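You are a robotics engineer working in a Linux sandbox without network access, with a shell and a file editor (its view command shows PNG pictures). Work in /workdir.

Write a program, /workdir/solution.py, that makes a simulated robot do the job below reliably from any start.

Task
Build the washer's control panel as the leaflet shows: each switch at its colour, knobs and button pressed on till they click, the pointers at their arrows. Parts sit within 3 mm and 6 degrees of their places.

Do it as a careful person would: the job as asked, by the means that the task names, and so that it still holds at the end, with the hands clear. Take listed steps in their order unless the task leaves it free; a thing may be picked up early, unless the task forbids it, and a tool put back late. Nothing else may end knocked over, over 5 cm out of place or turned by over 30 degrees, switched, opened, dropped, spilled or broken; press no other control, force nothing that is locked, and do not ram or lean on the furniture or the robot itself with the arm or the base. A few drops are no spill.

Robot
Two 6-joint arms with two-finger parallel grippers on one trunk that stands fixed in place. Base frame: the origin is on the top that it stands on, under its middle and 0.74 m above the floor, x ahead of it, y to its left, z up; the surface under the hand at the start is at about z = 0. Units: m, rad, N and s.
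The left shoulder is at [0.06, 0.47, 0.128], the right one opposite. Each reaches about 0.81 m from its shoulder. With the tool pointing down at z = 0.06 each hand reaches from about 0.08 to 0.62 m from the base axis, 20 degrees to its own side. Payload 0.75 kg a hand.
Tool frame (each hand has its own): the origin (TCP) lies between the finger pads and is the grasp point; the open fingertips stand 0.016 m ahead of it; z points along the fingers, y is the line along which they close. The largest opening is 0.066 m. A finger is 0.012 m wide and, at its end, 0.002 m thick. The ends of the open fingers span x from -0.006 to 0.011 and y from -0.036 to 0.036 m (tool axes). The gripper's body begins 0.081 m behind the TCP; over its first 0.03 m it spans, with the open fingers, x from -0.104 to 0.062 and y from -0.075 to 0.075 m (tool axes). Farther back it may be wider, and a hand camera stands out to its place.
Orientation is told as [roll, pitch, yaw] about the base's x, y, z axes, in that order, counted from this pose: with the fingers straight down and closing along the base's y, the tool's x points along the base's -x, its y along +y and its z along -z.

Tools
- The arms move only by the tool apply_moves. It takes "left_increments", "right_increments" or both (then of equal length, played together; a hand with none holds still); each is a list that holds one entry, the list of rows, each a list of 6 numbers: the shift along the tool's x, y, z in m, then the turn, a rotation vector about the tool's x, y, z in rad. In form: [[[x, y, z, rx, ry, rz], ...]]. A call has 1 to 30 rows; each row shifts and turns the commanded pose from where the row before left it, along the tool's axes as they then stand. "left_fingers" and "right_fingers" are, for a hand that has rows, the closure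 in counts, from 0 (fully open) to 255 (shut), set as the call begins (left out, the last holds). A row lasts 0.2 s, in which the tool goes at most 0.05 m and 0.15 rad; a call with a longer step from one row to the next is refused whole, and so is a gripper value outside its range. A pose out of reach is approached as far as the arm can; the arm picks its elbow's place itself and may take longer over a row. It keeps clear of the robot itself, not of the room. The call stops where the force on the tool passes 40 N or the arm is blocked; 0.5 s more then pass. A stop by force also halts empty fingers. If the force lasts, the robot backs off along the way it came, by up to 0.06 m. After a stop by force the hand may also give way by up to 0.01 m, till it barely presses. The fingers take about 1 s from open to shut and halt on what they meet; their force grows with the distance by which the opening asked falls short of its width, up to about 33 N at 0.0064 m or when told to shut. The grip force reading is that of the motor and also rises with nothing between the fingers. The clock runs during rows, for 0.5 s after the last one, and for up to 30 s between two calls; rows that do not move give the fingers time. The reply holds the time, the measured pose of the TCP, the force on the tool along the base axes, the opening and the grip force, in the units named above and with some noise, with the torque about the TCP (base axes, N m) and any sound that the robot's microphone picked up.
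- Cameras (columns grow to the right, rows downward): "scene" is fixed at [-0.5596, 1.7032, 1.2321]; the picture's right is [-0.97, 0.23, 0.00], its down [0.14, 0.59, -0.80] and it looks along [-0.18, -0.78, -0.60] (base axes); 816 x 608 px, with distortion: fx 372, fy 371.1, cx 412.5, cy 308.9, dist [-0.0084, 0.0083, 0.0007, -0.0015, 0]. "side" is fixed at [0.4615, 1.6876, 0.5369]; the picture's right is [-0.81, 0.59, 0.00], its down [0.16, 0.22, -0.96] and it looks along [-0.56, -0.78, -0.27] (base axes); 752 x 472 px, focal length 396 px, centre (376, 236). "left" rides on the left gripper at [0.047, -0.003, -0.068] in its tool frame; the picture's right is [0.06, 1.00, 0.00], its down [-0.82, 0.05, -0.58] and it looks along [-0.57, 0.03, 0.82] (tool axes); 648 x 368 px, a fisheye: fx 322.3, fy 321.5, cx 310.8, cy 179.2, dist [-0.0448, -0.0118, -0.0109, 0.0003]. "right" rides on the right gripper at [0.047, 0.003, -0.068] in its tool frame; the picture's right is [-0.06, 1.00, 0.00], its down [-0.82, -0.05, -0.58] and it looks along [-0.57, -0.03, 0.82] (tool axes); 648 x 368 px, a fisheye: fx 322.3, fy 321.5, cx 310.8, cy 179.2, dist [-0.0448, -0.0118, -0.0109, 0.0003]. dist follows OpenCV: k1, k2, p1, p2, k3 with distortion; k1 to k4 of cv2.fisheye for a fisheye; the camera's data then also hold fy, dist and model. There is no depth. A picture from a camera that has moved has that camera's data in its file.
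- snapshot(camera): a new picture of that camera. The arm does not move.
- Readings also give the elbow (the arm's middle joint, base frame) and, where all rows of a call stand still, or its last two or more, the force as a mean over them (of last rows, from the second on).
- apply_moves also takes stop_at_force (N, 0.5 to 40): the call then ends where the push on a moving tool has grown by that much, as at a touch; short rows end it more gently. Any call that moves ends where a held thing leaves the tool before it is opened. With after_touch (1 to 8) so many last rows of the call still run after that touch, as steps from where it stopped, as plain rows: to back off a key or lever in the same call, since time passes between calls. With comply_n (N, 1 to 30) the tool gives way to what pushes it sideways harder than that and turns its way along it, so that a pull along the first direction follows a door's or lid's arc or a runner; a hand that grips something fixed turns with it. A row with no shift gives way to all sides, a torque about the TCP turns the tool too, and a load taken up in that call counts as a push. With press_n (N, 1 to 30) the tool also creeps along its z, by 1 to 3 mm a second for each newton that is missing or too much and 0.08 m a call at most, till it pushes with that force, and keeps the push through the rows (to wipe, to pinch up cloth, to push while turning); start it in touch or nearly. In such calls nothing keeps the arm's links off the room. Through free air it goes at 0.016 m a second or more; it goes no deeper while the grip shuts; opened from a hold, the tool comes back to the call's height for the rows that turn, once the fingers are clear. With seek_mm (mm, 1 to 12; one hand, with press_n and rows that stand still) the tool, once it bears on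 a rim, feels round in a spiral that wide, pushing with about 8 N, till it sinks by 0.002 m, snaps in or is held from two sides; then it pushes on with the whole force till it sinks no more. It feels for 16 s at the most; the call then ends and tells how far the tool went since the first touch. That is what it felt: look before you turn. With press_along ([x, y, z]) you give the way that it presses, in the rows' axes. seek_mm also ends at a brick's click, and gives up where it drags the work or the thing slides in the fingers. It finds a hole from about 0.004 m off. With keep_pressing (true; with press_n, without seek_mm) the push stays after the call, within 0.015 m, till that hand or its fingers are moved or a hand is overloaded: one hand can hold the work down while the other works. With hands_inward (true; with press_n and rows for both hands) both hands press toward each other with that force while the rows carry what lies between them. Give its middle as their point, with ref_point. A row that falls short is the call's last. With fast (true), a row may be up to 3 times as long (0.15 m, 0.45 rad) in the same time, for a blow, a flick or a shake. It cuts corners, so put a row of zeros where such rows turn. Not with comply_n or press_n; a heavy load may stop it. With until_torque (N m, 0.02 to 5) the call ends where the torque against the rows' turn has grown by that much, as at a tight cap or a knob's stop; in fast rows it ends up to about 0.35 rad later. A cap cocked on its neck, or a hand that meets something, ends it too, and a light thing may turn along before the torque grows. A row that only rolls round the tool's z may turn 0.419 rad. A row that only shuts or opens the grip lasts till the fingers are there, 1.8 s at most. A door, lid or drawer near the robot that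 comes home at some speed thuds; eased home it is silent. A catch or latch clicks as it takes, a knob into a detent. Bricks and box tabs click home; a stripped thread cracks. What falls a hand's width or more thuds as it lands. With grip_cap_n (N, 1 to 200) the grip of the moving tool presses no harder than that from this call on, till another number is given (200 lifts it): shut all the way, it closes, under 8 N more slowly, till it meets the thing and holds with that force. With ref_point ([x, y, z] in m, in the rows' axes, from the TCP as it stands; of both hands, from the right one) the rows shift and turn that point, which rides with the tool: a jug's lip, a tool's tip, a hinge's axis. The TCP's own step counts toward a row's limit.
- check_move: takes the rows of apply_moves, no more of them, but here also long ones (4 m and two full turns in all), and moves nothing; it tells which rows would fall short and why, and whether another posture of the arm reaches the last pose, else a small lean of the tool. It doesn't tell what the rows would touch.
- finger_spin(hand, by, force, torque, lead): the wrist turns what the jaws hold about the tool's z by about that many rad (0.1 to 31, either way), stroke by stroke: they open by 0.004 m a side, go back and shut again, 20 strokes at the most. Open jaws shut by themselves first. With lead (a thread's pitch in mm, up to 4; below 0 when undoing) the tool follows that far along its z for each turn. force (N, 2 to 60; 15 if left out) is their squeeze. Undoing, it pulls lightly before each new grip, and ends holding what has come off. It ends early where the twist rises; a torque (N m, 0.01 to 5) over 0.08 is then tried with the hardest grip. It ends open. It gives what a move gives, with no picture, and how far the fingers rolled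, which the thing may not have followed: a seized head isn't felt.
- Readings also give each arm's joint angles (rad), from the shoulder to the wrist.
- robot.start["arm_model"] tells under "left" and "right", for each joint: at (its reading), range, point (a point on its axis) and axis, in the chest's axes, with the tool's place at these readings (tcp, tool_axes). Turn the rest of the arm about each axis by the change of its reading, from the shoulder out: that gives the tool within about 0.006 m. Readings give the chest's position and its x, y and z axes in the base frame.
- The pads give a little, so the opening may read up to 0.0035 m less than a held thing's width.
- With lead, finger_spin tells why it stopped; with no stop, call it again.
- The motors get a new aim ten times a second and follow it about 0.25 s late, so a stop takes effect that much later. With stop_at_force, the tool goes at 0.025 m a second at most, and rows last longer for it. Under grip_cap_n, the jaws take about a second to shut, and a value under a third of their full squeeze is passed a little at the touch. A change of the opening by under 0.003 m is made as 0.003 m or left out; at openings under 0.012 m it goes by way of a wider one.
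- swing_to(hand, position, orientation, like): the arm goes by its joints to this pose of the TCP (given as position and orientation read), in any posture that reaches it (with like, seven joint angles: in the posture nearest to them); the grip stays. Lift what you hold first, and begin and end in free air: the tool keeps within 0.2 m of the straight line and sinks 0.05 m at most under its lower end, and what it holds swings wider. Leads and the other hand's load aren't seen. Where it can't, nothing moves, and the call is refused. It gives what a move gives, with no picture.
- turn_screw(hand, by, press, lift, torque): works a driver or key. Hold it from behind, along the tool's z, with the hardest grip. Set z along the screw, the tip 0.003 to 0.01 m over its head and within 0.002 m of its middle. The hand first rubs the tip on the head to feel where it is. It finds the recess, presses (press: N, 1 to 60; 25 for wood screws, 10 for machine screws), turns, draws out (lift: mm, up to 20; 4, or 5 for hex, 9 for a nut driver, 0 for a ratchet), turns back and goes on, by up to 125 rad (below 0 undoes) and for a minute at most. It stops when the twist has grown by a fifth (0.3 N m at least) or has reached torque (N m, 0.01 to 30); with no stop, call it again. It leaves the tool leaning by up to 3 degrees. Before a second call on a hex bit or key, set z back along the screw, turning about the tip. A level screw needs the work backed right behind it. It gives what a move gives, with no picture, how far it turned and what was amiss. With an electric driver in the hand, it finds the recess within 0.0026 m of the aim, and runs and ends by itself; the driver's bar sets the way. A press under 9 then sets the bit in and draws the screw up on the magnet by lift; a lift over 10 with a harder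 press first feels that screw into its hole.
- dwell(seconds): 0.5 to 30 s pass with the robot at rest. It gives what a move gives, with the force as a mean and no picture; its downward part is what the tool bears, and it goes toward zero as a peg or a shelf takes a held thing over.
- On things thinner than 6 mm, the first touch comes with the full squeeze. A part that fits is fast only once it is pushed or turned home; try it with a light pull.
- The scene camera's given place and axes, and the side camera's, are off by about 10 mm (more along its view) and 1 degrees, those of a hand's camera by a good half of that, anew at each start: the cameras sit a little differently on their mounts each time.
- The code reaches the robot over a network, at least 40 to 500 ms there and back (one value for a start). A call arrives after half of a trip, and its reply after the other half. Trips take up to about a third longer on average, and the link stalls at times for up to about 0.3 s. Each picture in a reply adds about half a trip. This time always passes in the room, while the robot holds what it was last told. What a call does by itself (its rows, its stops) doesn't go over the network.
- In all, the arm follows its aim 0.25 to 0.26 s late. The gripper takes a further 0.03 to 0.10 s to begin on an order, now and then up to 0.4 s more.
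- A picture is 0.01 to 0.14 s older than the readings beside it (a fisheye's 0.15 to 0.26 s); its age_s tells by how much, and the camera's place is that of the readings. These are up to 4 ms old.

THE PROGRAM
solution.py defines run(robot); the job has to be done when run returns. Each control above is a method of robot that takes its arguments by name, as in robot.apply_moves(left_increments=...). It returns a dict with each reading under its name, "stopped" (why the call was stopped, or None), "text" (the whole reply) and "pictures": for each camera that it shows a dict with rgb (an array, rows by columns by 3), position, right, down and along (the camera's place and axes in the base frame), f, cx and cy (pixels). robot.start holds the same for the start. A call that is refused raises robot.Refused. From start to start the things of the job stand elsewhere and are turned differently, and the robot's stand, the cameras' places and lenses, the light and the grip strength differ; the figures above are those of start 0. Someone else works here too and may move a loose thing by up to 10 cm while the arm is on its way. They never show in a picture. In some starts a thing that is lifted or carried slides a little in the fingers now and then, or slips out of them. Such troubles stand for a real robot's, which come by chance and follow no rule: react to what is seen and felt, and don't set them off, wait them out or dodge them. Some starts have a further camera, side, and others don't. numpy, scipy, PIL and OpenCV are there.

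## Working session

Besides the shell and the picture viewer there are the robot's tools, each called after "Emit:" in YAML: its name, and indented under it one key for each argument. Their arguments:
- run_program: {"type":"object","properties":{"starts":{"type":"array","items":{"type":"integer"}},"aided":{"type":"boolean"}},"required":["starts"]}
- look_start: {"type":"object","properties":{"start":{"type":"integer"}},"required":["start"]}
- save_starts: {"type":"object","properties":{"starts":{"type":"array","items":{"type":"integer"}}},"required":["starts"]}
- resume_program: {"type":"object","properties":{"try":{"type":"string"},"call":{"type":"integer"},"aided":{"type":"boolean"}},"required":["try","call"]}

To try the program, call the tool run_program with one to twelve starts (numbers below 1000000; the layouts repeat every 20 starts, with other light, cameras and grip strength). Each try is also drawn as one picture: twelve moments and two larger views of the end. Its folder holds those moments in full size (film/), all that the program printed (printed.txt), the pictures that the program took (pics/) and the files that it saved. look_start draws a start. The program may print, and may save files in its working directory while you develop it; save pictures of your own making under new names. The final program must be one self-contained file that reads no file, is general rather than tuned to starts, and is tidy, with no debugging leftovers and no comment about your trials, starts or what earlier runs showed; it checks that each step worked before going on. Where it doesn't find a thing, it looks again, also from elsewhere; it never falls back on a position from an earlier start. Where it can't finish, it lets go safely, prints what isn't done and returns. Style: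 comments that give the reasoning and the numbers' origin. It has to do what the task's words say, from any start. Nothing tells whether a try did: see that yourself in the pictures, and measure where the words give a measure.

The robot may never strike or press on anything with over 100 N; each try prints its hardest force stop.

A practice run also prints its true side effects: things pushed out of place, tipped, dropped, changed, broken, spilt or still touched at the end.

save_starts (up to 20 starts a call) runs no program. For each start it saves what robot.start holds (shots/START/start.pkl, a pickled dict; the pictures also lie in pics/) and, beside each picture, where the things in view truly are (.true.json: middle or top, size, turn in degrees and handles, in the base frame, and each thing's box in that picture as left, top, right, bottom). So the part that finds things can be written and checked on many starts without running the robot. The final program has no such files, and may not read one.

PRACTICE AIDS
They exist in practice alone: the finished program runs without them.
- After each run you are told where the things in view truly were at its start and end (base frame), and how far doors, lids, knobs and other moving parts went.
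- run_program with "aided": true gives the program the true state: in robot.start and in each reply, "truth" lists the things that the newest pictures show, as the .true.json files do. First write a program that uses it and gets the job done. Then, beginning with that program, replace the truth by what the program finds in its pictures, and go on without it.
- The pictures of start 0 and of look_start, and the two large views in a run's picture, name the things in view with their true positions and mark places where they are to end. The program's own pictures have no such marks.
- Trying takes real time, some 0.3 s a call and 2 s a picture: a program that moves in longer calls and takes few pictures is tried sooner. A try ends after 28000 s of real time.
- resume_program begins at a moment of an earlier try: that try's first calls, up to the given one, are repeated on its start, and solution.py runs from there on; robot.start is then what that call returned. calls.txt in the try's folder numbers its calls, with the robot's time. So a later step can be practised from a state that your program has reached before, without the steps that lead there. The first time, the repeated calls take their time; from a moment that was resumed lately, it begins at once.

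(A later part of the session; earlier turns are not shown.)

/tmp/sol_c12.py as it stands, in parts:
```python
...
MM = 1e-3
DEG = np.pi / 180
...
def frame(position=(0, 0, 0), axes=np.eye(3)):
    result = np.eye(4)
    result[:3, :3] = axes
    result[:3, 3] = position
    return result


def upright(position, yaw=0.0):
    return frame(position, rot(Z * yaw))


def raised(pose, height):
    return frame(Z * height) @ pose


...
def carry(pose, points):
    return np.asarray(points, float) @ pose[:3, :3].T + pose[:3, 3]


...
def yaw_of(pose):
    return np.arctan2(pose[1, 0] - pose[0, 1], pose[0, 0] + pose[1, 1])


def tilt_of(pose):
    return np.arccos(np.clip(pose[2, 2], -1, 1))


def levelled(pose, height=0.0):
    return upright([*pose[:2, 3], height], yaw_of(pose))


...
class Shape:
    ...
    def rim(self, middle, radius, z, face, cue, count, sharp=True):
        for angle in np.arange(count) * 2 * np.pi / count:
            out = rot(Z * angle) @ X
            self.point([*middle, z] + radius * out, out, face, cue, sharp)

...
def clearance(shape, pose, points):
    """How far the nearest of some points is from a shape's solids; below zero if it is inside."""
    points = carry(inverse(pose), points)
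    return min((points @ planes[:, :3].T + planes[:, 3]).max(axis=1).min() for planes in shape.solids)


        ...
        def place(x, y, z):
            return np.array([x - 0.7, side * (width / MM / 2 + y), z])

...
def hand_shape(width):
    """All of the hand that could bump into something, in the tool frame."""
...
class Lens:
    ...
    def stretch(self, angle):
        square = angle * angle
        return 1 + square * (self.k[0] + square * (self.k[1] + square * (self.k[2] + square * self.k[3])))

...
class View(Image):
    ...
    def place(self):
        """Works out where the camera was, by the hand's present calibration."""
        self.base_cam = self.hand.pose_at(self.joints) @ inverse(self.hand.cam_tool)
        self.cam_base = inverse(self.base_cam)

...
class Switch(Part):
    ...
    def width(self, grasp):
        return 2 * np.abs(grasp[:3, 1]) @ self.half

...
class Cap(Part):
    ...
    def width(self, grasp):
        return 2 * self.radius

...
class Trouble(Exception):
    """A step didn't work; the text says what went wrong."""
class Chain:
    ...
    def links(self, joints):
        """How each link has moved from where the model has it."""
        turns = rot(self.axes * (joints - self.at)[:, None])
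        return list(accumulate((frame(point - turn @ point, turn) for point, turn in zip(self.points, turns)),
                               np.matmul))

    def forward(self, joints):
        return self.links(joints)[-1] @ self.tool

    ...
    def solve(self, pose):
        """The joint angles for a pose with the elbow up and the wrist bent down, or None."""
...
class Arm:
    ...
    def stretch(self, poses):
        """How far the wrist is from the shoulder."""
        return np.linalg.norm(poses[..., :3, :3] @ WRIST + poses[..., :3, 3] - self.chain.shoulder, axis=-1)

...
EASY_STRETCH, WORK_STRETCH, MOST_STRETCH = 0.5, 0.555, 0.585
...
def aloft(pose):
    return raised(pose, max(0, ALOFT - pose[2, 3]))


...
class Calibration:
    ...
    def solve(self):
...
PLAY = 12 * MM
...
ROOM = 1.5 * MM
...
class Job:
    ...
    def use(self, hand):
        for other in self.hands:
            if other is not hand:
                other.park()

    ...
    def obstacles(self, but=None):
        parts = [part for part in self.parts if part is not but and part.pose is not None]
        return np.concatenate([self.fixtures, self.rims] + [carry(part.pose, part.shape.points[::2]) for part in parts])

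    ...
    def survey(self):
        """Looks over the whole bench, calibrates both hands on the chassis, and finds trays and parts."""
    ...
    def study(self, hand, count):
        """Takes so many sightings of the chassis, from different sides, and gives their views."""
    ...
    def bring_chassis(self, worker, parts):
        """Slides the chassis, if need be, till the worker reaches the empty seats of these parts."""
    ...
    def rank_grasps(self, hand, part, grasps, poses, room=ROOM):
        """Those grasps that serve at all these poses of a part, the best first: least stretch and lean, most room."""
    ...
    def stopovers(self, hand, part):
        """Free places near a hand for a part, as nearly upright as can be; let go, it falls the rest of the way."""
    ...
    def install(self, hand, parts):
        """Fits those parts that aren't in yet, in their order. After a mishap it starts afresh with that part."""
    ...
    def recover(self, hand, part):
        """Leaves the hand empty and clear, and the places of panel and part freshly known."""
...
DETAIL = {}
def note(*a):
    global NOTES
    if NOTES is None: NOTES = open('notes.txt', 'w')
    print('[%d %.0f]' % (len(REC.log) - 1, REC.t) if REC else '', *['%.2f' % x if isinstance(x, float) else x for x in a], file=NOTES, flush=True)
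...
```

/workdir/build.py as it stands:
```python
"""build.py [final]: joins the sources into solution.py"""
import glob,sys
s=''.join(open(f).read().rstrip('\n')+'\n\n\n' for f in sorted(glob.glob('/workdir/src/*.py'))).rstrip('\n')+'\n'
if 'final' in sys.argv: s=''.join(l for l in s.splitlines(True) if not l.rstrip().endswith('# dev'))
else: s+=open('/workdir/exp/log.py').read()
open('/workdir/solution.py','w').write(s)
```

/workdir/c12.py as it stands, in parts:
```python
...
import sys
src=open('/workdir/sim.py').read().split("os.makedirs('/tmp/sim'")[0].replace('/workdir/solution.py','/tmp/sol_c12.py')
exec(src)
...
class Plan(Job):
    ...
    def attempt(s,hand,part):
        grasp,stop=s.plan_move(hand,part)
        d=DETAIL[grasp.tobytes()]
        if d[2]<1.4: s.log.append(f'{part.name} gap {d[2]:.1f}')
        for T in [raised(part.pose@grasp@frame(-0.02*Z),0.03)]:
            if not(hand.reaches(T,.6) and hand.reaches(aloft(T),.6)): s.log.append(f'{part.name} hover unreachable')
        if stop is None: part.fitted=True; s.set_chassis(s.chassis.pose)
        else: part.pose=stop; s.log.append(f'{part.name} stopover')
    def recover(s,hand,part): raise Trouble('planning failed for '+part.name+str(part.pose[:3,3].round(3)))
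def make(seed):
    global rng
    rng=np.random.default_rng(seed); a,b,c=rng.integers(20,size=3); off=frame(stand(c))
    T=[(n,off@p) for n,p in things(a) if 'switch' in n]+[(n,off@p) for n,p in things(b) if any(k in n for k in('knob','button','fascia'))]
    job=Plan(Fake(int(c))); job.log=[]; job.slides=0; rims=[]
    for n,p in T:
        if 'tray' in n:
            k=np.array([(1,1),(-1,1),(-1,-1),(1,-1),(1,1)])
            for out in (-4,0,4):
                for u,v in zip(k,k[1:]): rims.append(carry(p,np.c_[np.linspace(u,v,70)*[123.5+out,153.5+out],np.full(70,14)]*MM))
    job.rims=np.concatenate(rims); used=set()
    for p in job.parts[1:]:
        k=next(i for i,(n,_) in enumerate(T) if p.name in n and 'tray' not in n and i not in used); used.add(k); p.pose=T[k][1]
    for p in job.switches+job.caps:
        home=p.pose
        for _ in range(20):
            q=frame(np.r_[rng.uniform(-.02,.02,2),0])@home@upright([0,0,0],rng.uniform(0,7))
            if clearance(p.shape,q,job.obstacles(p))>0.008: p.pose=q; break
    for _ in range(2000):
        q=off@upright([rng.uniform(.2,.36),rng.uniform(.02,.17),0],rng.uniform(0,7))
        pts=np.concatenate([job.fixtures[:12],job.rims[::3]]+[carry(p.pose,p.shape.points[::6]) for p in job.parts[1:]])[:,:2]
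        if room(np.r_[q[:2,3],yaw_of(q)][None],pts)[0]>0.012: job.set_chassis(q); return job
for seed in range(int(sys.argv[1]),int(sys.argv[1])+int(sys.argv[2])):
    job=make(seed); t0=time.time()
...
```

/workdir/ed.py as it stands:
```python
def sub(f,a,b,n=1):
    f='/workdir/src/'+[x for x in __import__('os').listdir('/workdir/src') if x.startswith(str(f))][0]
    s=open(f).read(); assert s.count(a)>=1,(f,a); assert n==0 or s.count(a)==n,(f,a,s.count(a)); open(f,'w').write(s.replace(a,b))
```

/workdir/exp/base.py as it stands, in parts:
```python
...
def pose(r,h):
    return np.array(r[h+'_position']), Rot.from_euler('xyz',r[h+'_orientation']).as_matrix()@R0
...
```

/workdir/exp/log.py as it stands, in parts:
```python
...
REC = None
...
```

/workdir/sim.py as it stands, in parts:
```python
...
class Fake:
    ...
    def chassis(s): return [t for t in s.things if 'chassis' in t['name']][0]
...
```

View /workdir/runs/016_start241/film.png

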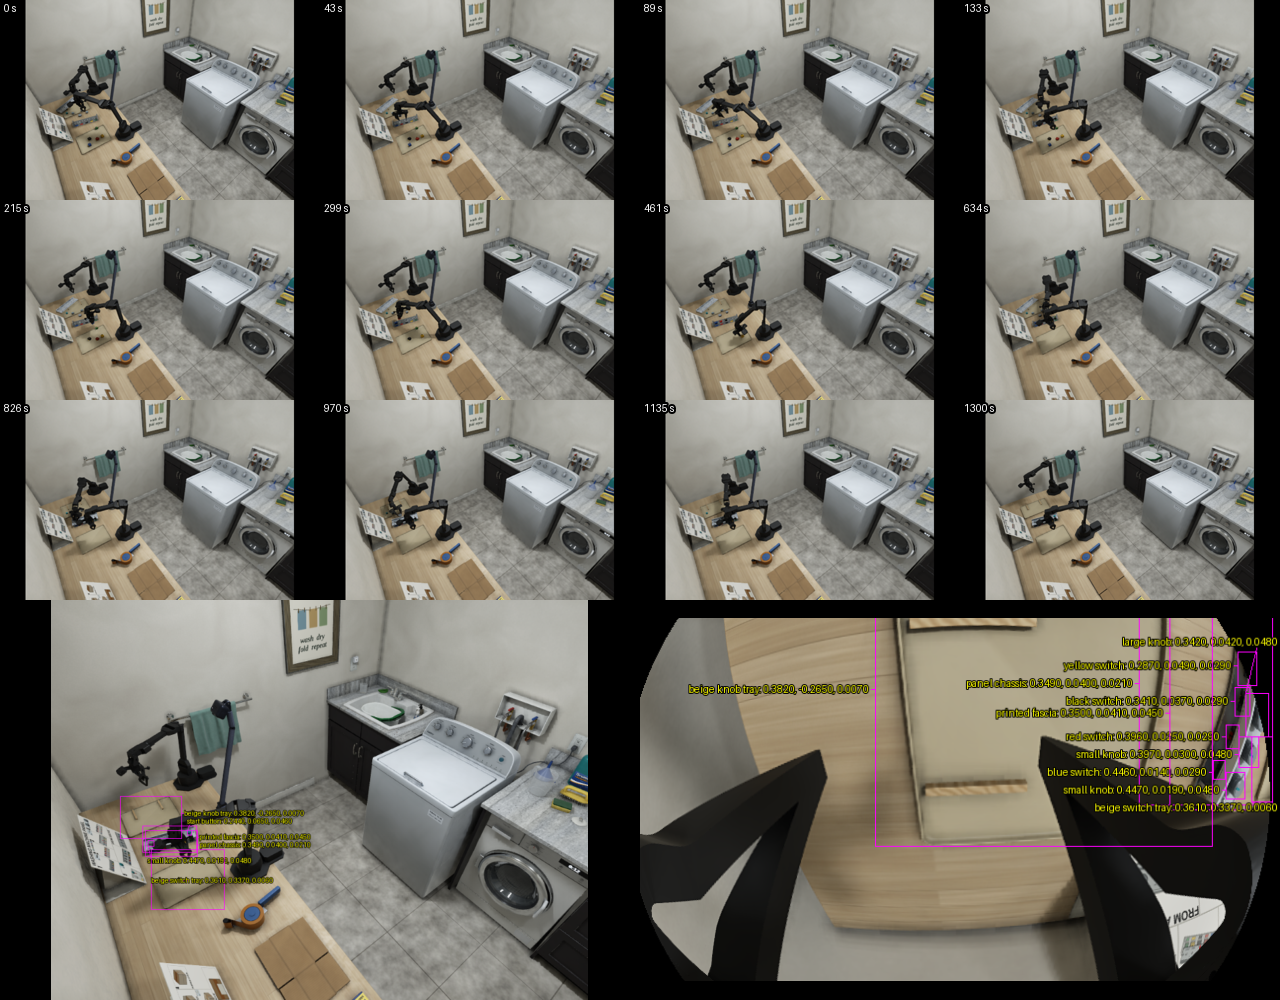

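```bash
cd /workdir && cat > c13.py <<'E'
"""why grasps are refused: c13.py SEED"""
import sys
exec(open('/workdir/c12.py').read().split("for seed in range")[0].replace('/tmp/sol_c12.py','/workdir/solution.py'))
def why(hand,pose,stretch):
    if hand.stretch(pose)>=stretch: return 'stretch'
    j=hand.chain.solve(pose)
    if j is None: return 'noik'
    lo,hi=hand.chain.limits.T; r=[]
    d=np.linalg.norm(carry(hand.chain.forward(j),-0.09*Z)-hand.chain.points[0])
    if d<0.2: r.append('foot%.0f'%(d*1e3))
    e=carry(hand.chain.links(j)[1],hand.chain.points[2])
    if e[0]<0.1 and e[1]<-0.476: r.append('rail(%.0f,%.0f,%.0f)'%tuple(e*1e3))
    r+=['j%d=%.2f'%(i,j[i]) for i in range(6) if not lo[i]+.12<j[i]<hi[i]-.12]
    if j[4]<=0.3: r.append('j4low')
    if abs(j[3])>=1.4: r.append('j3')
    return ','.join(r) or 'ok'
def table(job,hand,part):
    poses=[part.pose,job.chassis.pose@part.seat]; print(part.name,[ (p[:3,3]*1e3).round().tolist()+[round(yaw_of(p)/DEG),round(tilt_of(p)/DEG)] for p in poses])
    for g in part.grasps[:14]:
        row=[]
        for p in poses:
            t=p@g; gap=min(clearance(hand_shape(round(part.width(g)+pl,3)),t,job.obstacles(part)) for pl in (PLAY,0))
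            row.append('%s / %s / %s gap %.0f'%(why(hand,t,WORK_STRETCH+.02),why(hand,aloft(t),MOST_STRETCH+.008),why(hand,raised(t@frame(-.02*Z),.03),.6),gap*1e3))
        print('  ',round(np.arcsin(g[2,0])/DEG),' | '.join(row))
class Why(Plan):
    def attempt(s,hand,part):
        if part.name==sys.argv[2] and not getattr(s,'shown',0): s.shown=1; table(s,hand,part)
        Plan.attempt(s,hand,part)
Plan0=Plan
job=make(int(sys.argv[1])); job.__class__=Why
try:
    for h in job.hands: job.study(h,6)
    job.install(job.left,job.switches); job.install(job.right,[job.fascia,*job.caps])
except Trouble as e: print(e)
print(job.log)
E
python3 c13.py 18 fascia; python3 c13.py 56 fascia; python3 c13.py 68 "yellow switch"; python3 c13.py 28 fascia
```

```text
fascia [[278.0, -361.0, 11.0, 22, 7], [236.0, 28.0, 34.0, 9, 0]]
   0 ok / rail(53,-476,434) / ok gap -0 | stretch / ok / ok gap 19
   9 ok / ok / ok gap 0 | stretch / stretch / stretch gap 18
   -9 ok / rail(31,-498,431) / rail(41,-489,433) gap -1 | ok / ok / ok gap 18
   17 ok / ok / ok gap -0 | stretch / stretch / stretch gap 17
   -17 ok / rail(14,-518,426) / rail(24,-510,429) gap -1 | ok / ok / ok gap 18
   25 ok / ok / ok gap -0 | stretch / stretch / stretch gap 16
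   -25 rail(46,-486,433) / rail(2,-539,420) / rail(12,-531,424) gap -1 | ok / ok / ok gap 18
   0 ok / rail(48,-480,433) / ok gap -0 | stretch / ok / ok gap 19
   9 ok / rail(27,-503,430) / rail(37,-493,432) gap -1 | ok / ok / ok gap 18
   -9 ok / ok / ok gap 0 | stretch / stretch / stretch gap 19
   17 rail(53,-477,434) / rail(11,-523,425) / rail(21,-514,428) gap -1 | ok / ok / ok gap 18
   -17 ok / ok / ok gap -0 | stretch / stretch / stretch gap 18
   25 rail(45,-488,433) / rail(-1,-544,418) / rail(11,-535,423) gap -1 | ok / ok / ok gap 16
   -25 ok / ok / ok gap -0 | stretch / stretch / stretch gap 18
Fitting the fascia: the right hand can't get at the fascia
planning failed for fascia[ 0.3 -0.4  0. ]
[]
fascia [[329.0, -383.0, 14.0, 162, 9], [291.0, 26.0, 34.0, -77, 0]]
   0 ok / ok / ok gap 15 | stretch / stretch / ok gap 19
   9 ok / rail(3,-478,428) / ok gap 14 | ok / ok / ok gap 18
   -9 j5=-2.97 / ok / ok gap 14 | stretch / stretch / stretch gap 18
   17 ok / rail(-20,-487,423) / rail(-11,-485,425) gap 11 | ok / ok / ok gap 17
   -17 j5=-3.01 / j5=-2.94 / j5=-2.97 gap 15 | stretch / stretch / stretch gap 18
   25 rail(30,-479,432) / rail(-38,-500,416) / rail(-28,-498,420) gap 4 | ok / ok / ok gap 16
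   -25 j5=-3.03 / j5=-2.96 / j5=-3.00 gap 15 | stretch / stretch / stretch gap 18
   0 ok / ok / ok gap 16 | stretch / stretch / stretch gap 19
   9 ok / ok / ok gap 16 | stretch / stretch / stretch gap 18
   -9 ok / rail(9,-476,430) / ok gap 15 | ok / ok / ok gap 19
   17 ok / ok / ok gap 17 | stretch / stretch / stretch gap 18
   -17 ok / rail(-15,-484,424) / rail(-6,-483,426) gap 14 | ok / ok / ok gap 18
   25 ok / ok / ok gap 17 | stretch / stretch / stretch gap 17
   -25 rail(32,-478,433) / rail(-33,-496,418) / rail(-25,-495,421) gap 14 | ok / ok / ok gap 18
Fitting the fascia: the right hand can't get at the fascia
planning failed for fascia[ 0.3 -0.4  0. ]
[]
yellow switch [[309.0, 435.0, 4.0, 166, 0], [352.0, 61.0, 7.0, -53, 0]]
   0 j5=3.04 / j5=3.04 / j5=3.04 gap 41 | ok / ok / ok gap 4
   9 j5=3.00 / j5=3.02 / j5=3.01 gap 37 | ok / ok / ok gap 3
   -9 j5=3.06 / j5=3.06 / j5=3.06 gap 46 | ok / ok / ok gap 3
   17 j5=2.94 / j5=2.98 / j5=2.97 gap 19 | stretch / ok / ok gap 2
   -17 j5=3.07 / j5=3.07 / j5=3.07 gap 49 | ok / ok / ok gap 2
   25 ok / ok / ok gap 4 | stretch / stretch / stretch gap 2
   -25 j5=3.08 / j5=3.08 / j5=3.08 gap 46 | ok / ok / ok gap 2
   0 ok / ok / ok gap 44 | j5=-3.11 / j5=-3.11 / j5=-3.11 gap 4
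   9 ok / ok / ok gap 42 | j5=-3.11 / j5=-3.11 / j5=-3.11 gap 3
   -9 ok / ok / ok gap 47 | j5=-3.12 / j5=-3.11 / j5=-3.12 gap 3
   17 ok / ok / ok gap 42 | j5=-3.10 / j5=-3.10 / j5=-3.10 gap 2
   -17 ok / ok / ok gap 42 | j5=-3.12 / j5=-3.11 / j5=-3.12 gap 2
   25 ok / ok / ok gap 34 | j5=-3.08 / j5=-3.09 / j5=-3.09 gap 2
   -25 ok / ok / ok gap 34 | stretch / stretch / stretch gap 2
the yellow switch couldn't be fitted
['yellow switch stopover', 'yellow switch stopover', 'yellow switch stopover', 'yellow switch stopover', 'yellow switch stopover', 'yellow switch stopover', 'yellow switch stopover', 'yellow switch stopover', 'yellow switch stopover']
fascia [[340.0, -320.0, 15.0, 36, 0], [268.0, -23.0, 34.0, -3, 0]]
   0 ok / ok / ok gap 29 | ok / ok / ok gap 19
   9 ok / ok / ok gap 30 | ok / ok / ok gap 18
   -9 ok / ok / ok gap 28 | ok / ok / ok gap 18
   17 ok / ok / ok gap 30 | ok / ok / ok gap 17
   -17 ok / ok / ok gap 27 | ok / ok / ok gap 18
   25 ok / ok / ok gap 30 | stretch / ok / ok gap 16
   -25 ok / rail(33,-489,432) / rail(35,-487,432) gap 26 | ok / ok / ok gap 18
   0 j5=3.13 / j5=3.13 / j5=3.13 gap 27 | ok / ok / ok gap 19
   9 j5=3.12 / j5=3.13 / j5=3.12 gap 26 | ok / ok / ok gap 18
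   -9 j5=3.13 / j5=3.13 / j5=3.13 gap 28 | ok / ok / ok gap 19
   17 j5=3.12 / rail(47,-479,433),j5=3.12 / rail(51,-476,434),j5=3.12 gap 25 | ok / ok / ok gap 18
   -17 j5=3.13 / j5=3.13 / j5=3.13 gap 28 | ok / ok / ok gap 18
   25 j5=3.10 / rail(28,-493,431),j5=3.11 / rail(32,-490,432),j5=3.11 gap 24 | ok / ok / ok gap 17
   -25 j5=3.13 / j5=3.13 / j5=3.13 gap 28 | stretch / ok / ok gap 18
['fascia hover unreachable']
```

```bash
cd /workdir && pkill -f c12.py; tail -n +122 /tmp/c12_a.txt | grep FAIL; grep -h "FOR STOPOVER" runs/*/notes.txt | cut -c1-60 | awk '{print $6,$7}' | sort | uniq -c; cat src/10_geometry.py; grep -n "def clearance" -A22 src/*.py
```

```text
129 [228.  44.  20.] FAIL planning failed for fascia[ 0.3 -0.4  0. ] slides 1 [] 2s
      3 black switch
      2 blue switch
      2 button 0.59
      1 button 3.36
      1 button 4.28
      1 button 4.77
      1 button 5.25
     16 green switch
      7 large knob
     11 red switch
     24 small knob
     15 yellow switch
"""Builds the washer's control panel: five switches, the fascia, four knobs and the start button.

The parts fit with about 1 mm of play, while the hands are read several millimetres and degrees
off. So the program goes by the hands' cameras alone, and by what they show side by side:

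1. Every thing has a model of its edges, which is fitted to a picture to get its pose.
2. Sightings of the chassis from several sides give each arm's joint offsets.
3. The chassis is slid to where the arm whose parts come next reaches all their seats.
4. Each part is looked at just before it is taken, and again in the fingers, in one picture with
   the panel under it. It is then eased down; how deep it gets tells the rim from the seat.
5. A part counts as fitted once it is seen in its seat or, a knob, once its click is heard. After
   any mishap the part and the panel are looked for anew, and the step is done again.
"""

from contextlib import suppress
from copy import copy
from functools import lru_cache
from itertools import accumulate, permutations, product

import cv2
import numpy as np
from scipy.optimize import least_squares
from scipy.spatial import ConvexHull
from scipy.spatial.transform import Rotation

MM = 1e-3
DEG = np.pi / 180
X, Y, Z = np.eye(3)


# ---------------------------------------------------------------------------
# Frames: 4 x 4 matrices. a_b maps coordinates in frame b to frame a.
# ---------------------------------------------------------------------------

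def rot(vector):
    return Rotation.from_rotvec(vector).as_matrix()


def rotvec(matrix):
    return Rotation.from_matrix(matrix[:3, :3]).as_rotvec()


def frame(position=(0, 0, 0), axes=np.eye(3)):
    result = np.eye(4)
    result[:3, :3] = axes
    result[:3, 3] = position
    return result


def upright(position, yaw=0.0):
    return frame(position, rot(Z * yaw))


def raised(pose, height):
    return frame(Z * height) @ pose


def inverse(pose):
    return frame(-pose[:3, :3].T @ pose[:3, 3], pose[:3, :3].T)


def carry(pose, points):
    return np.asarray(points, float) @ pose[:3, :3].T + pose[:3, 3]


def nudged(pose, twist):
    """The pose shifted and turned along its own axes."""
    return pose @ frame(twist[:3], rot(twist[3:]))


def twist_between(pose, other):
    """The twist for which nudged(pose, twist) is other."""
    step = inverse(pose) @ other
    return np.r_[step[:3, 3], rotvec(step)]


def alike(pose, other):
    """Whether two poses are within 10 mm and 15 degrees of each other."""
    twist = twist_between(pose, other)
    return np.linalg.norm(twist[:3]) < 10 * MM and np.linalg.norm(twist[3:]) < 15 * DEG


def yaw_of(pose):
    return np.arctan2(pose[1, 0] - pose[0, 1], pose[0, 0] + pose[1, 1])


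def tilt_of(pose):
    return np.arccos(np.clip(pose[2, 2], -1, 1))


def levelled(pose, height=0.0):
    return upright([*pose[:2, 3], height], yaw_of(pose))


def wrap(angle, period=2 * np.pi):
    return (angle + period / 2) % period - period / 2


def unit(vectors):
    vectors = np.asarray(vectors, float)
    return vectors / (np.linalg.norm(vectors, axis=-1, keepdims=True) + 1e-12)


def weights(shift_mm, turn_deg, axes=np.eye(3)):
    """Information matrix of a pose that is known to so many mm and degrees along some axes (in its own frame)."""
    sigma = np.r_[np.broadcast_to(shift_mm, 3) * MM, np.broadcast_to(turn_deg, 3) * DEG]
    both = np.kron(np.eye(2), axes)
    return both @ np.diag(sigma ** -2.0) @ both.T


src/20_shapes.py:120:def clearance(shape, pose, points):
src/20_shapes.py-121-    """How far the nearest of some points is from a shape's solids; below zero if it is inside."""
src/20_shapes.py-122-    points = carry(inverse(pose), points)
src/20_shapes.py-123-    return min((points @ planes[:, :3].T + planes[:, 3]).max(axis=1).min() for planes in shape.solids)
src/20_shapes.py-124-
src/20_shapes.py-125-
src/20_shapes.py-126-def hidden(eye, points, solids, grow):
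src/20_shapes.py-127-    """Which points a convex solid, grown by so much, hides from the eye (all in one frame)."""
src/20_shapes.py-128-    result = np.zeros(len(points), bool)
src/20_shapes.py-129-    rays = points - eye
src/20_shapes.py-130-    for planes in solids:
src/20_shapes.py-131-        start = planes[:, :3] @ eye + planes[:, 3] - grow
src/20_shapes.py-132-        rate = rays @ planes[:, :3].T
src/20_shapes.py-133-        crossing = -start / np.where(np.abs(rate) < 1e-12, 1e-12, rate)
src/20_shapes.py-134-        enters = np.where(rate < 0, crossing, 0).max(axis=1)
src/20_shapes.py-135-        leaves = np.where(rate >= 0, crossing, 1).min(axis=1)
src/20_shapes.py-136-        result |= enters < np.minimum(leaves, 1)
src/20_shapes.py-137-    return result
src/20_shapes.py-138-
src/20_shapes.py-139-
```

```bash
cd /workdir && python3 - <<'E'
from ed import sub
sub(47,'''# Most small parts stand on a tray's floor, which is this high.
FLOOR = 4 * MM
''','''# Most small parts stand on a tray's floor; the fascia lies on two sticks that are level with the tray's rim.
FLOOR, RIM = 4 * MM, 14 * MM
''')
sub(47,'''        # It lies on two sticks, 14 mm up, or has slid off them with its lip down; fallen, it may lie on anything.
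        ways = {"standing": [(0.014, 0), (0.014, 18 * DEG)], "tipped"''','''        # It lies on the sticks, or has slid off them with its lip down; fallen, it may lie on anything.
        ways = {"standing": [(RIM, 0), (RIM, 18 * DEG)], "tipped"''')
sub(47,'''    The tray is 310 by 250 mm, and rim and sticks are 14 mm high. It is found to about 3 mm, which is added.
''','''    The tray is 310 by 250 mm. It is found to about 3 mm, which is added.
''')
sub(47,'''np.c_[points, np.full(len(points), 14)] * MM)''','''np.c_[points * MM, np.full(len(points), RIM)])''')
sub(80,'''        obstacles = self.obstacles(part)
        spots = [np.array([x, y * hand.sign, FLOOR])
''','''        obstacles, floor = self.obstacles(part), FLOOR
        if part is self.fascia:
            # There is no room for it on a tray's floor, so it goes across the rim.
            obstacles, floor = obstacles[obstacles[:, 2] > RIM + 1 * MM], RIM
        spots = [np.array([x, y * hand.sign, floor])
''')
sub(80,'''        # If there is no other way, the fingers may brush something.
        for room in (ROOM, -2 * MM):
            for grasp in self.rank_grasps(hand, part, part.grasps, [part.pose, self.chassis.pose @ part.seat], room):
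''','''        seat = self.chassis.pose @ part.seat
        # If there is no other way, the fingers may brush something.
        for room in (ROOM, -2 * MM):
            for grasp in self.rank_grasps(hand, part, part.grasps, [part.pose, seat], room):
''')
sub(80,'''                for grasp in self.rank_grasps(hand, part, grasps, [part.pose, place], room):
                    note("grasp FOR STOPOVER", part.name, *DETAIL[grasp.tobytes()], place[:3, 3] * 1e3, tilt_of(part.pose) / DEG, tilt_of(place) / DEG)  # dev
                    return grasp, place
''','''                ranked = self.rank_grasps(hand, part, grasps, [part.pose, place], room)
                # Where the part is going to stand upright, there has to be a way on to its seat.
                if ranked and (tilt_of(place) > 40 * DEG
                               or self.rank_grasps(hand, part, part.grasps, [levelled(place, place[2, 3]), seat], room)):
                    note("grasp FOR STOPOVER", part.name, *DETAIL[ranked[0].tobytes()], place[:3, 3] * 1e3, tilt_of(part.pose) / DEG, tilt_of(place) / DEG)  # dev
                    return ranked[0], place
''')
E
python3 build.py; cp solution.py /tmp/sol_c12.py
sed -i "s/else: part.pose=stop; s.log.append(f'{part.name} stopover')/else: part.pose=stop; s.log.append(f'{part.name} stopover {(stop[:3,3]*1e3).round()} {yaw_of(stop)\/DEG:.0f} t{tilt_of(stop)\/DEG:.0f}')/" c12.py
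(for s in 18 56 ; do python3 c12.py $s 1; done) & (for s in 68 129; do python3 c12.py $s 1; done); wait
```

```text
18 [236.  28.   9.] ok slides 0 ['fascia gap 0.0', 'fascia stopover [ 320. -420.   14.] 67 t0'] 28s
68 [314. 111. -53.] ok slides 2 ['yellow switch stopover [360. 380.   4.] -149 t0'] 39s
56 [291.  26. -77.] ok slides 0 ['fascia stopover [ 320. -420.   14.] 162 t0', 'small knob hover unreachable'] 24s
129 [228.  44.  20.] ok slides 1 ['fascia gap 0.0', 'fascia stopover [ 320. -420.   14.] 67 t0'] 26s
```

```bash
cd /workdir && cat exp/log.py; python3 - <<'E'
s=open('/workdir/c12.py').read()
s=s.replace("    for _ in range(2000):\n","""    if seed>=1000:
        for p,reach,turn in ((job.fascia,.06,25),(job.parts[1+rng.integers(11)],.09,30)):
            for _ in range(30):
                q=frame(np.r_[rng.uniform(-reach,reach,2),0])@p.pose@upright([0,0,0],rng.uniform(-turn,turn)*DEG)
                pts=job.obstacles(p); pts=pts[pts[:,2]>.0145] if p is job.fascia else pts
                if clearance(p.shape,q,pts)>0.006 and q[0,3]<.5: p.pose=q; break
    for _ in range(2000):
""")
open('/workdir/c12.py','w').write(s)
E
(nohup python3 c12.py 1000 400 > /tmp/c12_b.txt 2>&1 &)
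```

```text
import pickle, time, traceback
np.set_printoptions(precision=1, suppress=True, linewidth=200)
REC = None
NOTES = None
DETAIL = {}
def note(*a):
    global NOTES
    if NOTES is None: NOTES = open('notes.txt', 'w')
    print('[%d %.0f]' % (len(REC.log) - 1, REC.t) if REC else '', *['%.2f' % x if isinstance(x, float) else x for x in a], file=NOTES, flush=True)
def tw(t): return np.r_[t[:3] / MM, t[3:] / DEG]
def tpose(t):
    if 'fascia' in t['name']: return frame(t['centre'], rot(Z * t['yaw'] * DEG) @ rot(-X * t['tilt'] * DEG)) @ frame([0, 0, -0.0105])
    return upright([t['centre'][0], t['centre'][1], t['foot_top_z'][0]], t['yaw'] * DEG) @ frame([0, -0.0052 if 'switch' in t['name'] else 0, 0])
def note_part(what, part, fit, *more):
    pose = part.pose if fit is None else fit.place
    if pose is None: return note(what, part.name, 'NOT FOUND')
    T = [t for t in REC.known() if part.name in t['name'] and 'tray' not in t['name']]
    t = min(T, key=lambda t: np.linalg.norm(tpose(t)[:3, 3] - pose[:3, 3]), default=None)
    note(what, part.name, *(['w%.2f n%d' % (fit.worth, fit.size)] if fit else []), (pose[:3, 3] * 1e3).round().astype(int), round(yaw_of(pose) / DEG),
         *(['err', tw(twist_between(tpose(t), pose)), 'tilt%d' % t['tilt']] if t else []), *more)
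def note_move(arm, pose, step, free):
    REC.log[-1]['goal'] = (arm.side, pose, arm.tool, step, free, arm.learned.copy())


class Recorder:
    """Wraps the robot and keeps every reply."""
    def __init__(s, robot):
        global REC; REC = s
        s._robot = robot; s.start = robot.start; s.Refused = robot.Refused; s.log = []; s.tag = ''; s.t = 0; s.truth = []; s.old = {}; s.t0 = time.time()
        s.rec('start', {}, robot.start)
    def known(s): return [t for ts in s.old.values() for t in ts]
    def rec(s, name, kw, r):
        d = {k: v for k, v in r.items() if k != 'pictures'}; s.t = r.get('time_s', s.t)
        if r.get('truth'):
            s.truth = r['truth']
            for n in {t['name'] for t in s.truth}:
                new = [t for t in s.truth if t['name'] == n]
                s.old[n] = new + ([t for t in s.old.get(n, []) if all(np.linalg.norm(np.subtract(t['centre'], u['centre'])) > 0.02 for u in new)] if n == 'small knob' and len(new) < 3 else [])
        d['pictures'] = {c: {**{k: v for k, v in p.items() if k != 'rgb'}, 'png': cv2.imencode('.jpg', np.ascontiguousarray(p['rgb']), [cv2.IMWRITE_JPEG_QUALITY, 98, cv2.IMWRITE_JPEG_SAMPLING_FACTOR, cv2.IMWRITE_JPEG_SAMPLING_FACTOR_444])[1].tobytes()} for c, p in r.get('pictures', {}).items()}
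        s.log.append(dict(name=name, kw=kw, r=d, tag=s.tag))
        if r.get('heard'): note('HEARD', r['heard'])
    def __getattr__(s, name):
        def call(**kw):
            r = getattr(s._robot, name)(**kw); s.rec('snap' if name == 'snapshot' else name, kw, r); return r
        return call
    def save(s):
        pickle.dump(s.log, open('log.pkl', 'wb')); note('real', time.time() - s.t0, 'cpu', time.process_time())


_view_init = View.__init__
def _init(self, picture, hand):
    _view_init(self, picture, hand)
    REC.log[-1]['view'] = dict(side=hand.side, base_cam=self.base_cam, cam_tool=hand.cam_tool, width=hand.width, balance=hand.balance, joints=hand.joints)
View.__init__ = _init
_run = run
def run(robot):
    try: _run(robot)
    except Exception:
        print(traceback.format_exc()[-900:]); note('CRASH', traceback.format_exc()); REC.save()


# --- induced drops (practice only) ---
DROPS = 0.0
_rng = None
_send = Arm.send
_take = Job.take_hold
def _take_hold(self, hand, part, grasp):
    global _rng
    if _rng is None: _rng = np.random.default_rng(int(abs(REC.start['left_position'][0]) * 1e6 + abs(REC.start['right_position'][2]) * 1e4))
    hand.drop_in = None
    _take(self, hand, part, grasp)
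    if part is not self.chassis and not getattr(part, 'dropped', False) and _rng.random() < DROPS * (0.5 if part is self.fascia else 1):
        part.dropped = True; hand.drop_in = int(_rng.integers(1, 7)); hand.drop_name = part.name
def _dsend(self, aims, rest=2):
    if getattr(self, 'drop_in', None) and aims and self.closure == 255:
        self.drop_in -= 1
        if self.drop_in == 0:
            k = int(_rng.integers(1, len(aims) + 1))
            _send(self, aims[:k], 0)
            self.closure = int(255 * (1 - (self.width + 0.007) / OPENING)); _send(self, [], 4)
            note('INDUCED DROP', self.drop_name, self.tool[:3, 3] * 1e3); self.closure = 255
            return False
    return _send(self, aims, rest)
Job.take_hold = _take_hold; Arm.send = _dsend
_install = Job.install
def _dinstall(self, hand, parts):
    if not DROPS: return _install(self, hand, parts)
    while True:
        try: return _install(self, hand, [p for p in parts if not getattr(p, 'lost', False)])
        except Trouble as t:
            p = next(p for p in parts if not p.fitted and not getattr(p, 'lost', False)); note('GAVE UP', p.name, t); print('GAVE UP', p.name, t)
            if not isinstance(p, Cap): raise
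            p.lost = True
Job.install = _dinstall


TIP = False
def _tip_test(self):
    rng = np.random.default_rng(int(abs(REC.start['left_position'][0]) * 1e6))
    self.survey()
    for hand, parts in ((self.left, self.switches), (self.right, self.caps)):
        self.bring_chassis(hand, parts); self.use(hand)
        for k in rng.permutation(5)[:3]:
            part = parts[k]
            try:
                if part.pose is None: self.search(hand, part)
                grasp, _ = self.pick(hand, part)
                spot = part.pose[:3, 3] * [1, 1, 0]
                lean = rng.uniform(55, 72) * DEG
                heading = np.arctan2(*(spot - hand.chain.shoulder)[1::-1])
                poses = [frame(sp * [1, 1, 0] + Z * rng.uniform(0.07, 0.09), rot(Z * t) @ rot(-Y * lean) @ DOWN) for sp in [spot] + [p[:3, 3] for p in list(self.stopovers(hand, part))[::8]] for t in rng.permutation(circle(18))]
                pose = next(p for p in poses if hand.reaches(p, 0.55) and hand.reaches(aloft(p)) and clearance(hand_shape(0.066), p, self.obstacles(part)) > 0.01)
                hand.go(pose); part.pose = hand.tool @ part.grip; hand.open_to(OPENING); hand.move(raised(hand.tool, 0.05))
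                note('TIPPED', part.name)
                self.search(hand, part)
                for _ in range(6):
                    try:
                        if self.plan_move(hand, part)[1] is None and _: note('RIGHTED', part.name); break
                        grasp, stop = self.pick(hand, part)
                        self.set_down(hand, part, [part.pose if stop is None else stop]); self.let_go(hand); self.search(hand, part)
                    except Trouble as t:
                        note('TROUBLE', part.name, t); self.recover(hand, part)
            except (Trouble, StopIteration) as t:
                note('GAVE UP', part.name, repr(t)); self.let_go(hand)
if TIP: Job.do = _tip_test
```

```bash
cd /workdir && cat >> exp/log.py <<'E'


FASCIA_STOP = True
def _fascia_test(self):
    rng = np.random.default_rng(int(abs(REC.start['left_position'][0]) * 1e6))
    self.survey()
    hand, part = self.right, self.fascia
    self.bring_chassis(hand, [part, *self.caps]); self.use(hand)
    plan = self.plan_move
    for _ in range(2):
        seat = self.chassis.pose @ part.seat
        places = list(self.stopovers(hand, part)); note('PLACES', len(places))
        def forced(hand, part):
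            for place in places[::-1] if _ else places:
                ranked = self.rank_grasps(hand, part, part.grasps, [part.pose, place], -2 * MM)
                if ranked and self.rank_grasps(hand, part, part.grasps, [levelled(place, place[2, 3]), seat]):
                    note('FORCED', place[:3, 3] * 1e3, yaw_of(place) / DEG, tilt_of(place) / DEG); return ranked[0], place
            raise Trouble('no stopover')
        self.plan_move = forced
        try: self.attempt(hand, part)
        except Trouble as t: print('stopover', t); self.recover(hand, part)
        self.plan_move = plan
    self.install(hand, [part])
if FASCIA_STOP: Job.do = _fascia_test
E
python3 build.py
```

```text
(no output)
```

Emit:
run_program:
  starts: [267,254,242,257,275,246]
  aided: true

```text
start 267: the program ran to its end; ended at 498 s after 198 calls; force stops 0; side effects: none; picture: runs/017_start267/film.png
truly, at the start (base frame, m): panel chassis middle [0.303, -0.029, 0.021], turned 180.0 degrees; blue switch middle [0.433, 0.424, 0.026], turned -82.0 degrees; red switch middle [0.34, 0.343, 0.026], turned 121.0 degrees; black switch middle [0.433, 0.304, 0.026], turned -86.0 degrees; yellow switch middle [0.288, 0.394, 0.026], turned -76.0 degrees; green switch middle [0.282, 0.197, 0.022], turned 33.0 degrees; printed fascia middle [0.328, -0.41, 0.021], turned 22.0 degrees; small knob middle [0.271, -0.207, 0.014], turned 47.0 degrees; small knob middle [0.326, -0.19, 0.014], turned -130.0 degrees; large knob middle [0.385, -0.26, 0.014], turned 29.0 degrees; small knob middle [0.451, -0.185, 0.014], turned -18.0 degrees; start button middle [0.494, -0.22, 0.012], turned -90.0 degrees; beige knob tray middle [0.382, -0.265, 0.007], turned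 -90.0 degrees; panel leaflet middle [0.642, 0.04, 0.133], turned -90.0 degrees; beige switch tray middle [0.368, 0.363, 0.006], turned -90.0 degrees
truly, at the end (base frame, m): panel chassis middle [0.303, -0.029, 0.021], turned 180.0 degrees; blue switch middle [0.433, 0.424, 0.026], turned -82.0 degrees; red switch middle [0.34, 0.343, 0.026], turned 121.0 degrees; black switch middle [0.433, 0.304, 0.026], turned -86.0 degrees; yellow switch middle [0.288, 0.394, 0.026], turned -76.0 degrees; green switch middle [0.282, 0.197, 0.022], turned 33.0 degrees; printed fascia middle [0.303, -0.028, 0.045], turned 180.0 degrees; small knob middle [0.271, -0.207, 0.014], turned 47.0 degrees; small knob middle [0.326, -0.19, 0.014], turned -130.0 degrees; large knob middle [0.385, -0.26, 0.014], turned 29.0 degrees; small knob middle [0.451, -0.185, 0.014], turned -18.0 degrees; start button middle [0.494, -0.22, 0.012], turned -90.0 degrees; beige switch tray middle [0.368, 0.363, 0.006], turned -90.0 degrees; beige knob tray middle [0.382, -0.265, 0.007], turned -90.0 degrees
stopover the fascia isn't in the fingers
Not fitted: blue switch, red switch, black switch, yellow switch, green switch, small knob, small knob, large knob, small knob, button

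start 254: the program ran to its end; ended at 485 s after 225 calls; force stops 0; side effects: none; picture: runs/017_start254/film.png
truly, at the start (base frame, m): panel chassis middle [0.353, 0.112, 0.021], turned 129.0 degrees; blue switch middle [0.392, 0.456, 0.026], turned -83.0 degrees; red switch middle [0.307, 0.432, 0.026], turned 1.0 degrees; black switch middle [0.404, 0.288, 0.026], turned 124.0 degrees; yellow switch middle [0.247, 0.428, 0.026], turned -77.0 degrees; green switch middle [0.248, 0.292, 0.026], turned 113.0 degrees; printed fascia middle [0.278, -0.335, 0.024], turned 162.0 degrees; small knob middle [0.22, -0.17, 0.014], turned -65.0 degrees; small knob middle [0.253, -0.111, 0.014], turned 175.0 degrees; large knob middle [0.332, -0.17, 0.014], turned -75.0 degrees; small knob middle [0.357, -0.109, 0.014], turned -77.0 degrees; start button middle [0.444, -0.17, 0.012], turned -90.0 degrees; beige knob tray middle [0.332, -0.215, 0.007], turned -90.0 degrees; panel leaflet middle [0.592, 0.09, 0.133], turned -90.0 degrees; beige switch tray middle [0.327, 0.396, 0.006], turned -91.0 degrees
truly, at the end (base frame, m): panel chassis middle [0.248, 0.066, 0.021], turned 167.0 degrees; blue switch middle [0.392, 0.456, 0.026], turned -83.0 degrees; red switch middle [0.307, 0.432, 0.026], turned 1.0 degrees; black switch middle [0.404, 0.288, 0.026], turned 124.0 degrees; yellow switch middle [0.247, 0.428, 0.026], turned -77.0 degrees; green switch middle [0.248, 0.292, 0.026], turned 113.0 degrees; printed fascia middle [0.249, 0.066, 0.045], turned 167.0 degrees; small knob middle [0.22, -0.17, 0.014], turned -65.0 degrees; small knob middle [0.253, -0.111, 0.014], turned 175.0 degrees; large knob middle [0.332, -0.17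, 0.014], turned -75.0 degrees; small knob middle [0.357, -0.109, 0.014], turned -77.0 degrees; start button middle [0.444, -0.17, 0.012], turned -90.0 degrees; beige switch tray middle [0.327, 0.396, 0.006], turned -91.0 degrees; beige knob tray middle [0.332, -0.215, 0.007], turned -90.0 degrees; panel leaflet middle [0.592, 0.09, 0.133], turned -90.0 degrees
Not fitted: blue switch, red switch, black switch, yellow switch, green switch, small knob, small knob, large knob, small knob, button

start 242: the program ran to its end; ended at 397 s after 188 calls; force stops 0; side effects: none; picture: runs/017_start242/film.png
truly, at the start (base frame, m): panel chassis middle [0.296, -0.066, 0.021], turned 4.0 degrees; blue switch middle [0.397, 0.356, 0.026], turned -82.0 degrees; red switch middle [0.329, 0.281, 0.026], turned 86.0 degrees; black switch middle [0.379, 0.146, 0.022], turned 99.0 degrees; yellow switch middle [0.251, 0.292, 0.026], turned 95.0 degrees; green switch middle [0.216, 0.206, 0.026], turned 143.0 degrees; printed fascia middle [0.332, -0.381, 0.025], turned 0.0 degrees; small knob middle [0.22, -0.27, 0.014], turned -65.0 degrees; small knob middle [0.28, -0.269, 0.014], turned 179.0 degrees; large knob middle [0.332, -0.27, 0.014], turned -75.0 degrees; small knob middle [0.395, -0.291, 0.014], turned 85.0 degrees; start button middle [0.444, -0.27, 0.012], turned -90.0 degrees; beige switch tray middle [0.332, 0.295, 0.006], turned -90.0 degrees; beige knob tray middle [0.332, -0.315, 0.007], turned -90.0 degrees; blue tape gun middle [0.111, 0.694, 0.029], turned 10.0 degrees
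truly, at the end (base frame, m): panel chassis middle [0.296, -0.066, 0.021], turned 4.0 degrees; blue switch middle [0.397, 0.356, 0.026], turned -82.0 degrees; red switch middle [0.329, 0.281, 0.026], turned 86.0 degrees; black switch middle [0.379, 0.146, 0.022], turned 99.0 degrees; yellow switch middle [0.251, 0.292, 0.026], turned 95.0 degrees; green switch middle [0.216, 0.206, 0.026], turned 143.0 degrees; printed fascia middle [0.297, -0.065, 0.045], turned 4.0 degrees; small knob middle [0.22, -0.27, 0.014], turned -65.0 degrees; small knob middle [0.28, -0.269, 0.014], turned 179.0 degrees; large knob middle [0.332, -0.27, 0.014], turned -75.0 degrees; small knob middle [0.395, -0.291, 0.014], turned 86.0 degrees; start button middle [0.444, -0.27, 0.012], turned -90.0 degrees; beige knob tray middle [0.332, -0.315, 0.007], turned -90.0 degrees; beige switch tray middle [0.332, 0.295, 0.006], turned -90.0 degrees; blue tape gun middle [0.111, 0.694, 0.029], turned 10.0 degrees
stopover the fascia isn't in the fingers
Not fitted: blue switch, red switch, black switch, yellow switch, green switch, small knob, small knob, large knob, small knob, button

start 257: the program ran to its end; ended at 501 s after 242 calls; force stops 0; side effects: none; picture: runs/017_start257/film.png
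truly, at the start (base frame, m): panel chassis middle [0.231, 0.126, 0.021], turned 6.0 degrees; blue switch middle [0.39, 0.468, 0.026], turned -85.0 degrees; red switch middle [0.339, 0.411, 0.026], turned -49.0 degrees; black switch middle [0.373, 0.31, 0.026], turned 83.0 degrees; yellow switch middle [0.232, 0.431, 0.026], turned -47.0 degrees; green switch middle [0.261, 0.373, 0.026], turned 18.0 degrees; printed fascia middle [0.34, -0.32, 0.025], turned 36.0 degrees; small knob middle [0.22, -0.17, 0.014], turned -65.0 degrees; small knob middle [0.276, -0.14, 0.014], turned -130.0 degrees; large knob middle [0.33, -0.112, 0.014], turned 3.0 degrees; small knob middle [0.382, -0.114, 0.014], turned -117.0 degrees; start button middle [0.444, -0.17, 0.012], turned -90.0 degrees; beige knob tray middle [0.332, -0.215, 0.007], turned -90.0 degrees; panel leaflet middle [0.597, 0.106, 0.133], turned -91.0 degrees; beige switch tray middle [0.321, 0.411, 0.006], turned -93.0 degrees
truly, at the end (base frame, m): panel chassis middle [0.256, -0.004, 0.021], turned 2.0 degrees; blue switch middle [0.39, 0.468, 0.026], turned -85.0 degrees; red switch middle [0.339, 0.411, 0.026], turned -49.0 degrees; black switch middle [0.373, 0.31, 0.026], turned 83.0 degrees; yellow switch middle [0.232, 0.431, 0.026], turned -47.0 degrees; green switch middle [0.261, 0.373, 0.026], turned 18.0 degrees; printed fascia middle [0.256, -0.004, 0.045], turned 2.0 degrees; small knob middle [0.22, -0.17, 0.014], turned -65.0 degrees; small knob middle [0.276, -0.14, 0.014], turned -130.0 degrees; large knob middle [0.33, -0.112, 0.014], turned 4.0 degrees; small knob middle [0.382, -0.114, 0.014], turned -117.0 degrees; start button middle [0.444, -0.17, 0.012], turned -90.0 degrees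; beige switch tray middle [0.321, 0.411, 0.006], turned -93.0 degrees; beige knob tray middle [0.332, -0.215, 0.007], turned -90.0 degrees; panel leaflet middle [0.597, 0.106, 0.133], turned -91.0 degrees
Not fitted: blue switch, red switch, black switch, yellow switch, green switch, small knob, small knob, large knob, small knob, button

start 275: the program ran to its end; ended at 460 s after 217 calls; force stops 0; side effects: none; picture: runs/017_start275/film.png
truly, at the start (base frame, m): panel chassis middle [0.373, 0.159, 0.021], turned 19.0 degrees; blue switch middle [0.447, 0.456, 0.026], turned -82.0 degrees; red switch middle [0.385, 0.395, 0.026], turned 40.0 degrees; black switch middle [0.468, 0.299, 0.026], turned -75.0 degrees; yellow switch middle [0.305, 0.444, 0.026], turned 106.0 degrees; green switch middle [0.284, 0.376, 0.026], turned -64.0 degrees; printed fascia middle [0.42, -0.335, 0.025], turned -180.0 degrees; small knob middle [0.278, -0.213, 0.014], turned -53.0 degrees; small knob middle [0.424, -0.048, 0.01], turned 11.0 degrees; large knob middle [0.427, -0.192, 0.014], turned 61.0 degrees; small knob middle [0.46, -0.11, 0.014], turned -137.0 degrees; start button middle [0.494, -0.17, 0.012], turned -90.0 degrees; beige knob tray middle [0.382, -0.215, 0.007], turned -90.0 degrees; panel leaflet middle [0.642, 0.09, 0.133], turned -90.0 degrees; beige switch tray middle [0.382, 0.395, 0.006], turned -90.0 degrees
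truly, at the end (base frame, m): panel chassis middle [0.25, 0.002, 0.021], turned 34.0 degrees; blue switch middle [0.447, 0.456, 0.026], turned -82.0 degrees; red switch middle [0.385, 0.395, 0.026], turned 40.0 degrees; black switch middle [0.468, 0.299, 0.026], turned -75.0 degrees; yellow switch middle [0.305, 0.444, 0.026], turned 106.0 degrees; green switch middle [0.284, 0.376, 0.026], turned -64.0 degrees; printed fascia middle [0.25, 0.002, 0.045], turned 35.0 degrees; small knob middle [0.278, -0.213, 0.014], turned -53.0 degrees; small knob middle [0.424, -0.048, 0.01], turned 11.0 degrees; large knob middle [0.427, -0.192, 0.014], turned 61.0 degrees; small knob middle [0.46, -0.11, 0.014], turned -137.0 degrees; start button middle [0.494, -0.17, 0.012], turned -90.0 degrees; beige switch tray middle [0.382, 0.395, 0.006], turned -90.0 degrees; beige knob tray middle [0.382, -0.215, 0.007], turned -90.0 degrees; panel leaflet middle [0.642, 0.09, 0.133], turned -90.0 degrees
Not fitted: blue switch, red switch, black switch, yellow switch, green switch, small knob, small knob, large knob, small knob, button

start 246: the program ran to its end; ended at 488 s after 222 calls; force stops 0; side effects: none; picture: runs/017_start246/film.png
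truly, at the start (base frame, m): panel chassis middle [0.341, -0.004, 0.021], turned -94.0 degrees; blue switch middle [0.435, 0.367, 0.026], turned -79.0 degrees; red switch middle [0.386, 0.316, 0.026], turned -70.0 degrees; black switch middle [0.457, 0.12, 0.022], turned 124.0 degrees; yellow switch middle [0.302, 0.342, 0.026], turned -82.0 degrees; green switch middle [0.353, 0.205, 0.026], turned 63.0 degrees; printed fascia middle [0.395, -0.46, 0.025], turned -3.0 degrees; small knob middle [0.272, -0.31, 0.014], turned 71.0 degrees; small knob middle [0.309, -0.26, 0.014], turned -134.0 degrees; large knob middle [0.363, -0.293, 0.014], turned -79.0 degrees; small knob middle [0.421, -0.267, 0.014], turned -34.0 degrees; start button middle [0.475, -0.3, 0.012], turned -94.0 degrees; beige knob tray middle [0.361, -0.338, 0.007], turned -94.0 degrees; panel leaflet middle [0.642, -0.01, 0.133], turned -90.0 degrees; beige switch tray middle [0.373, 0.303, 0.006], turned -87.0 degrees
truly, at the end (base frame, m): panel chassis middle [0.292, -0.043, 0.021], turned -64.0 degrees; blue switch middle [0.435, 0.367, 0.026], turned -79.0 degrees; red switch middle [0.386, 0.316, 0.026], turned -70.0 degrees; black switch middle [0.457, 0.12, 0.022], turned 124.0 degrees; yellow switch middle [0.302, 0.342, 0.026], turned -82.0 degrees; green switch middle [0.353, 0.205, 0.026], turned 63.0 degrees; printed fascia middle [0.292, -0.042, 0.045], turned -64.0 degrees; small knob middle [0.272, -0.31, 0.014], turned 71.0 degrees; small knob middle [0.309, -0.26, 0.014], turned -134.0 degrees; large knob middle [0.363, -0.293, 0.014], turned -79.0 degrees; small knob middle [0.421, -0.267, 0.014], turned -34.0 degrees; start button middle [0.475, -0.3, 0.012], turned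 -94.0 degrees; beige knob tray middle [0.361, -0.338, 0.007], turned -94.0 degrees; beige switch tray middle [0.373, 0.303, 0.006], turned -87.0 degrees; blue tape gun middle [0.161, 0.694, 0.029], turned 10.0 degrees
Not fitted: blue switch, red switch, black switch, yellow switch, green switch, small knob, small knob, large knob, small knob, button
```

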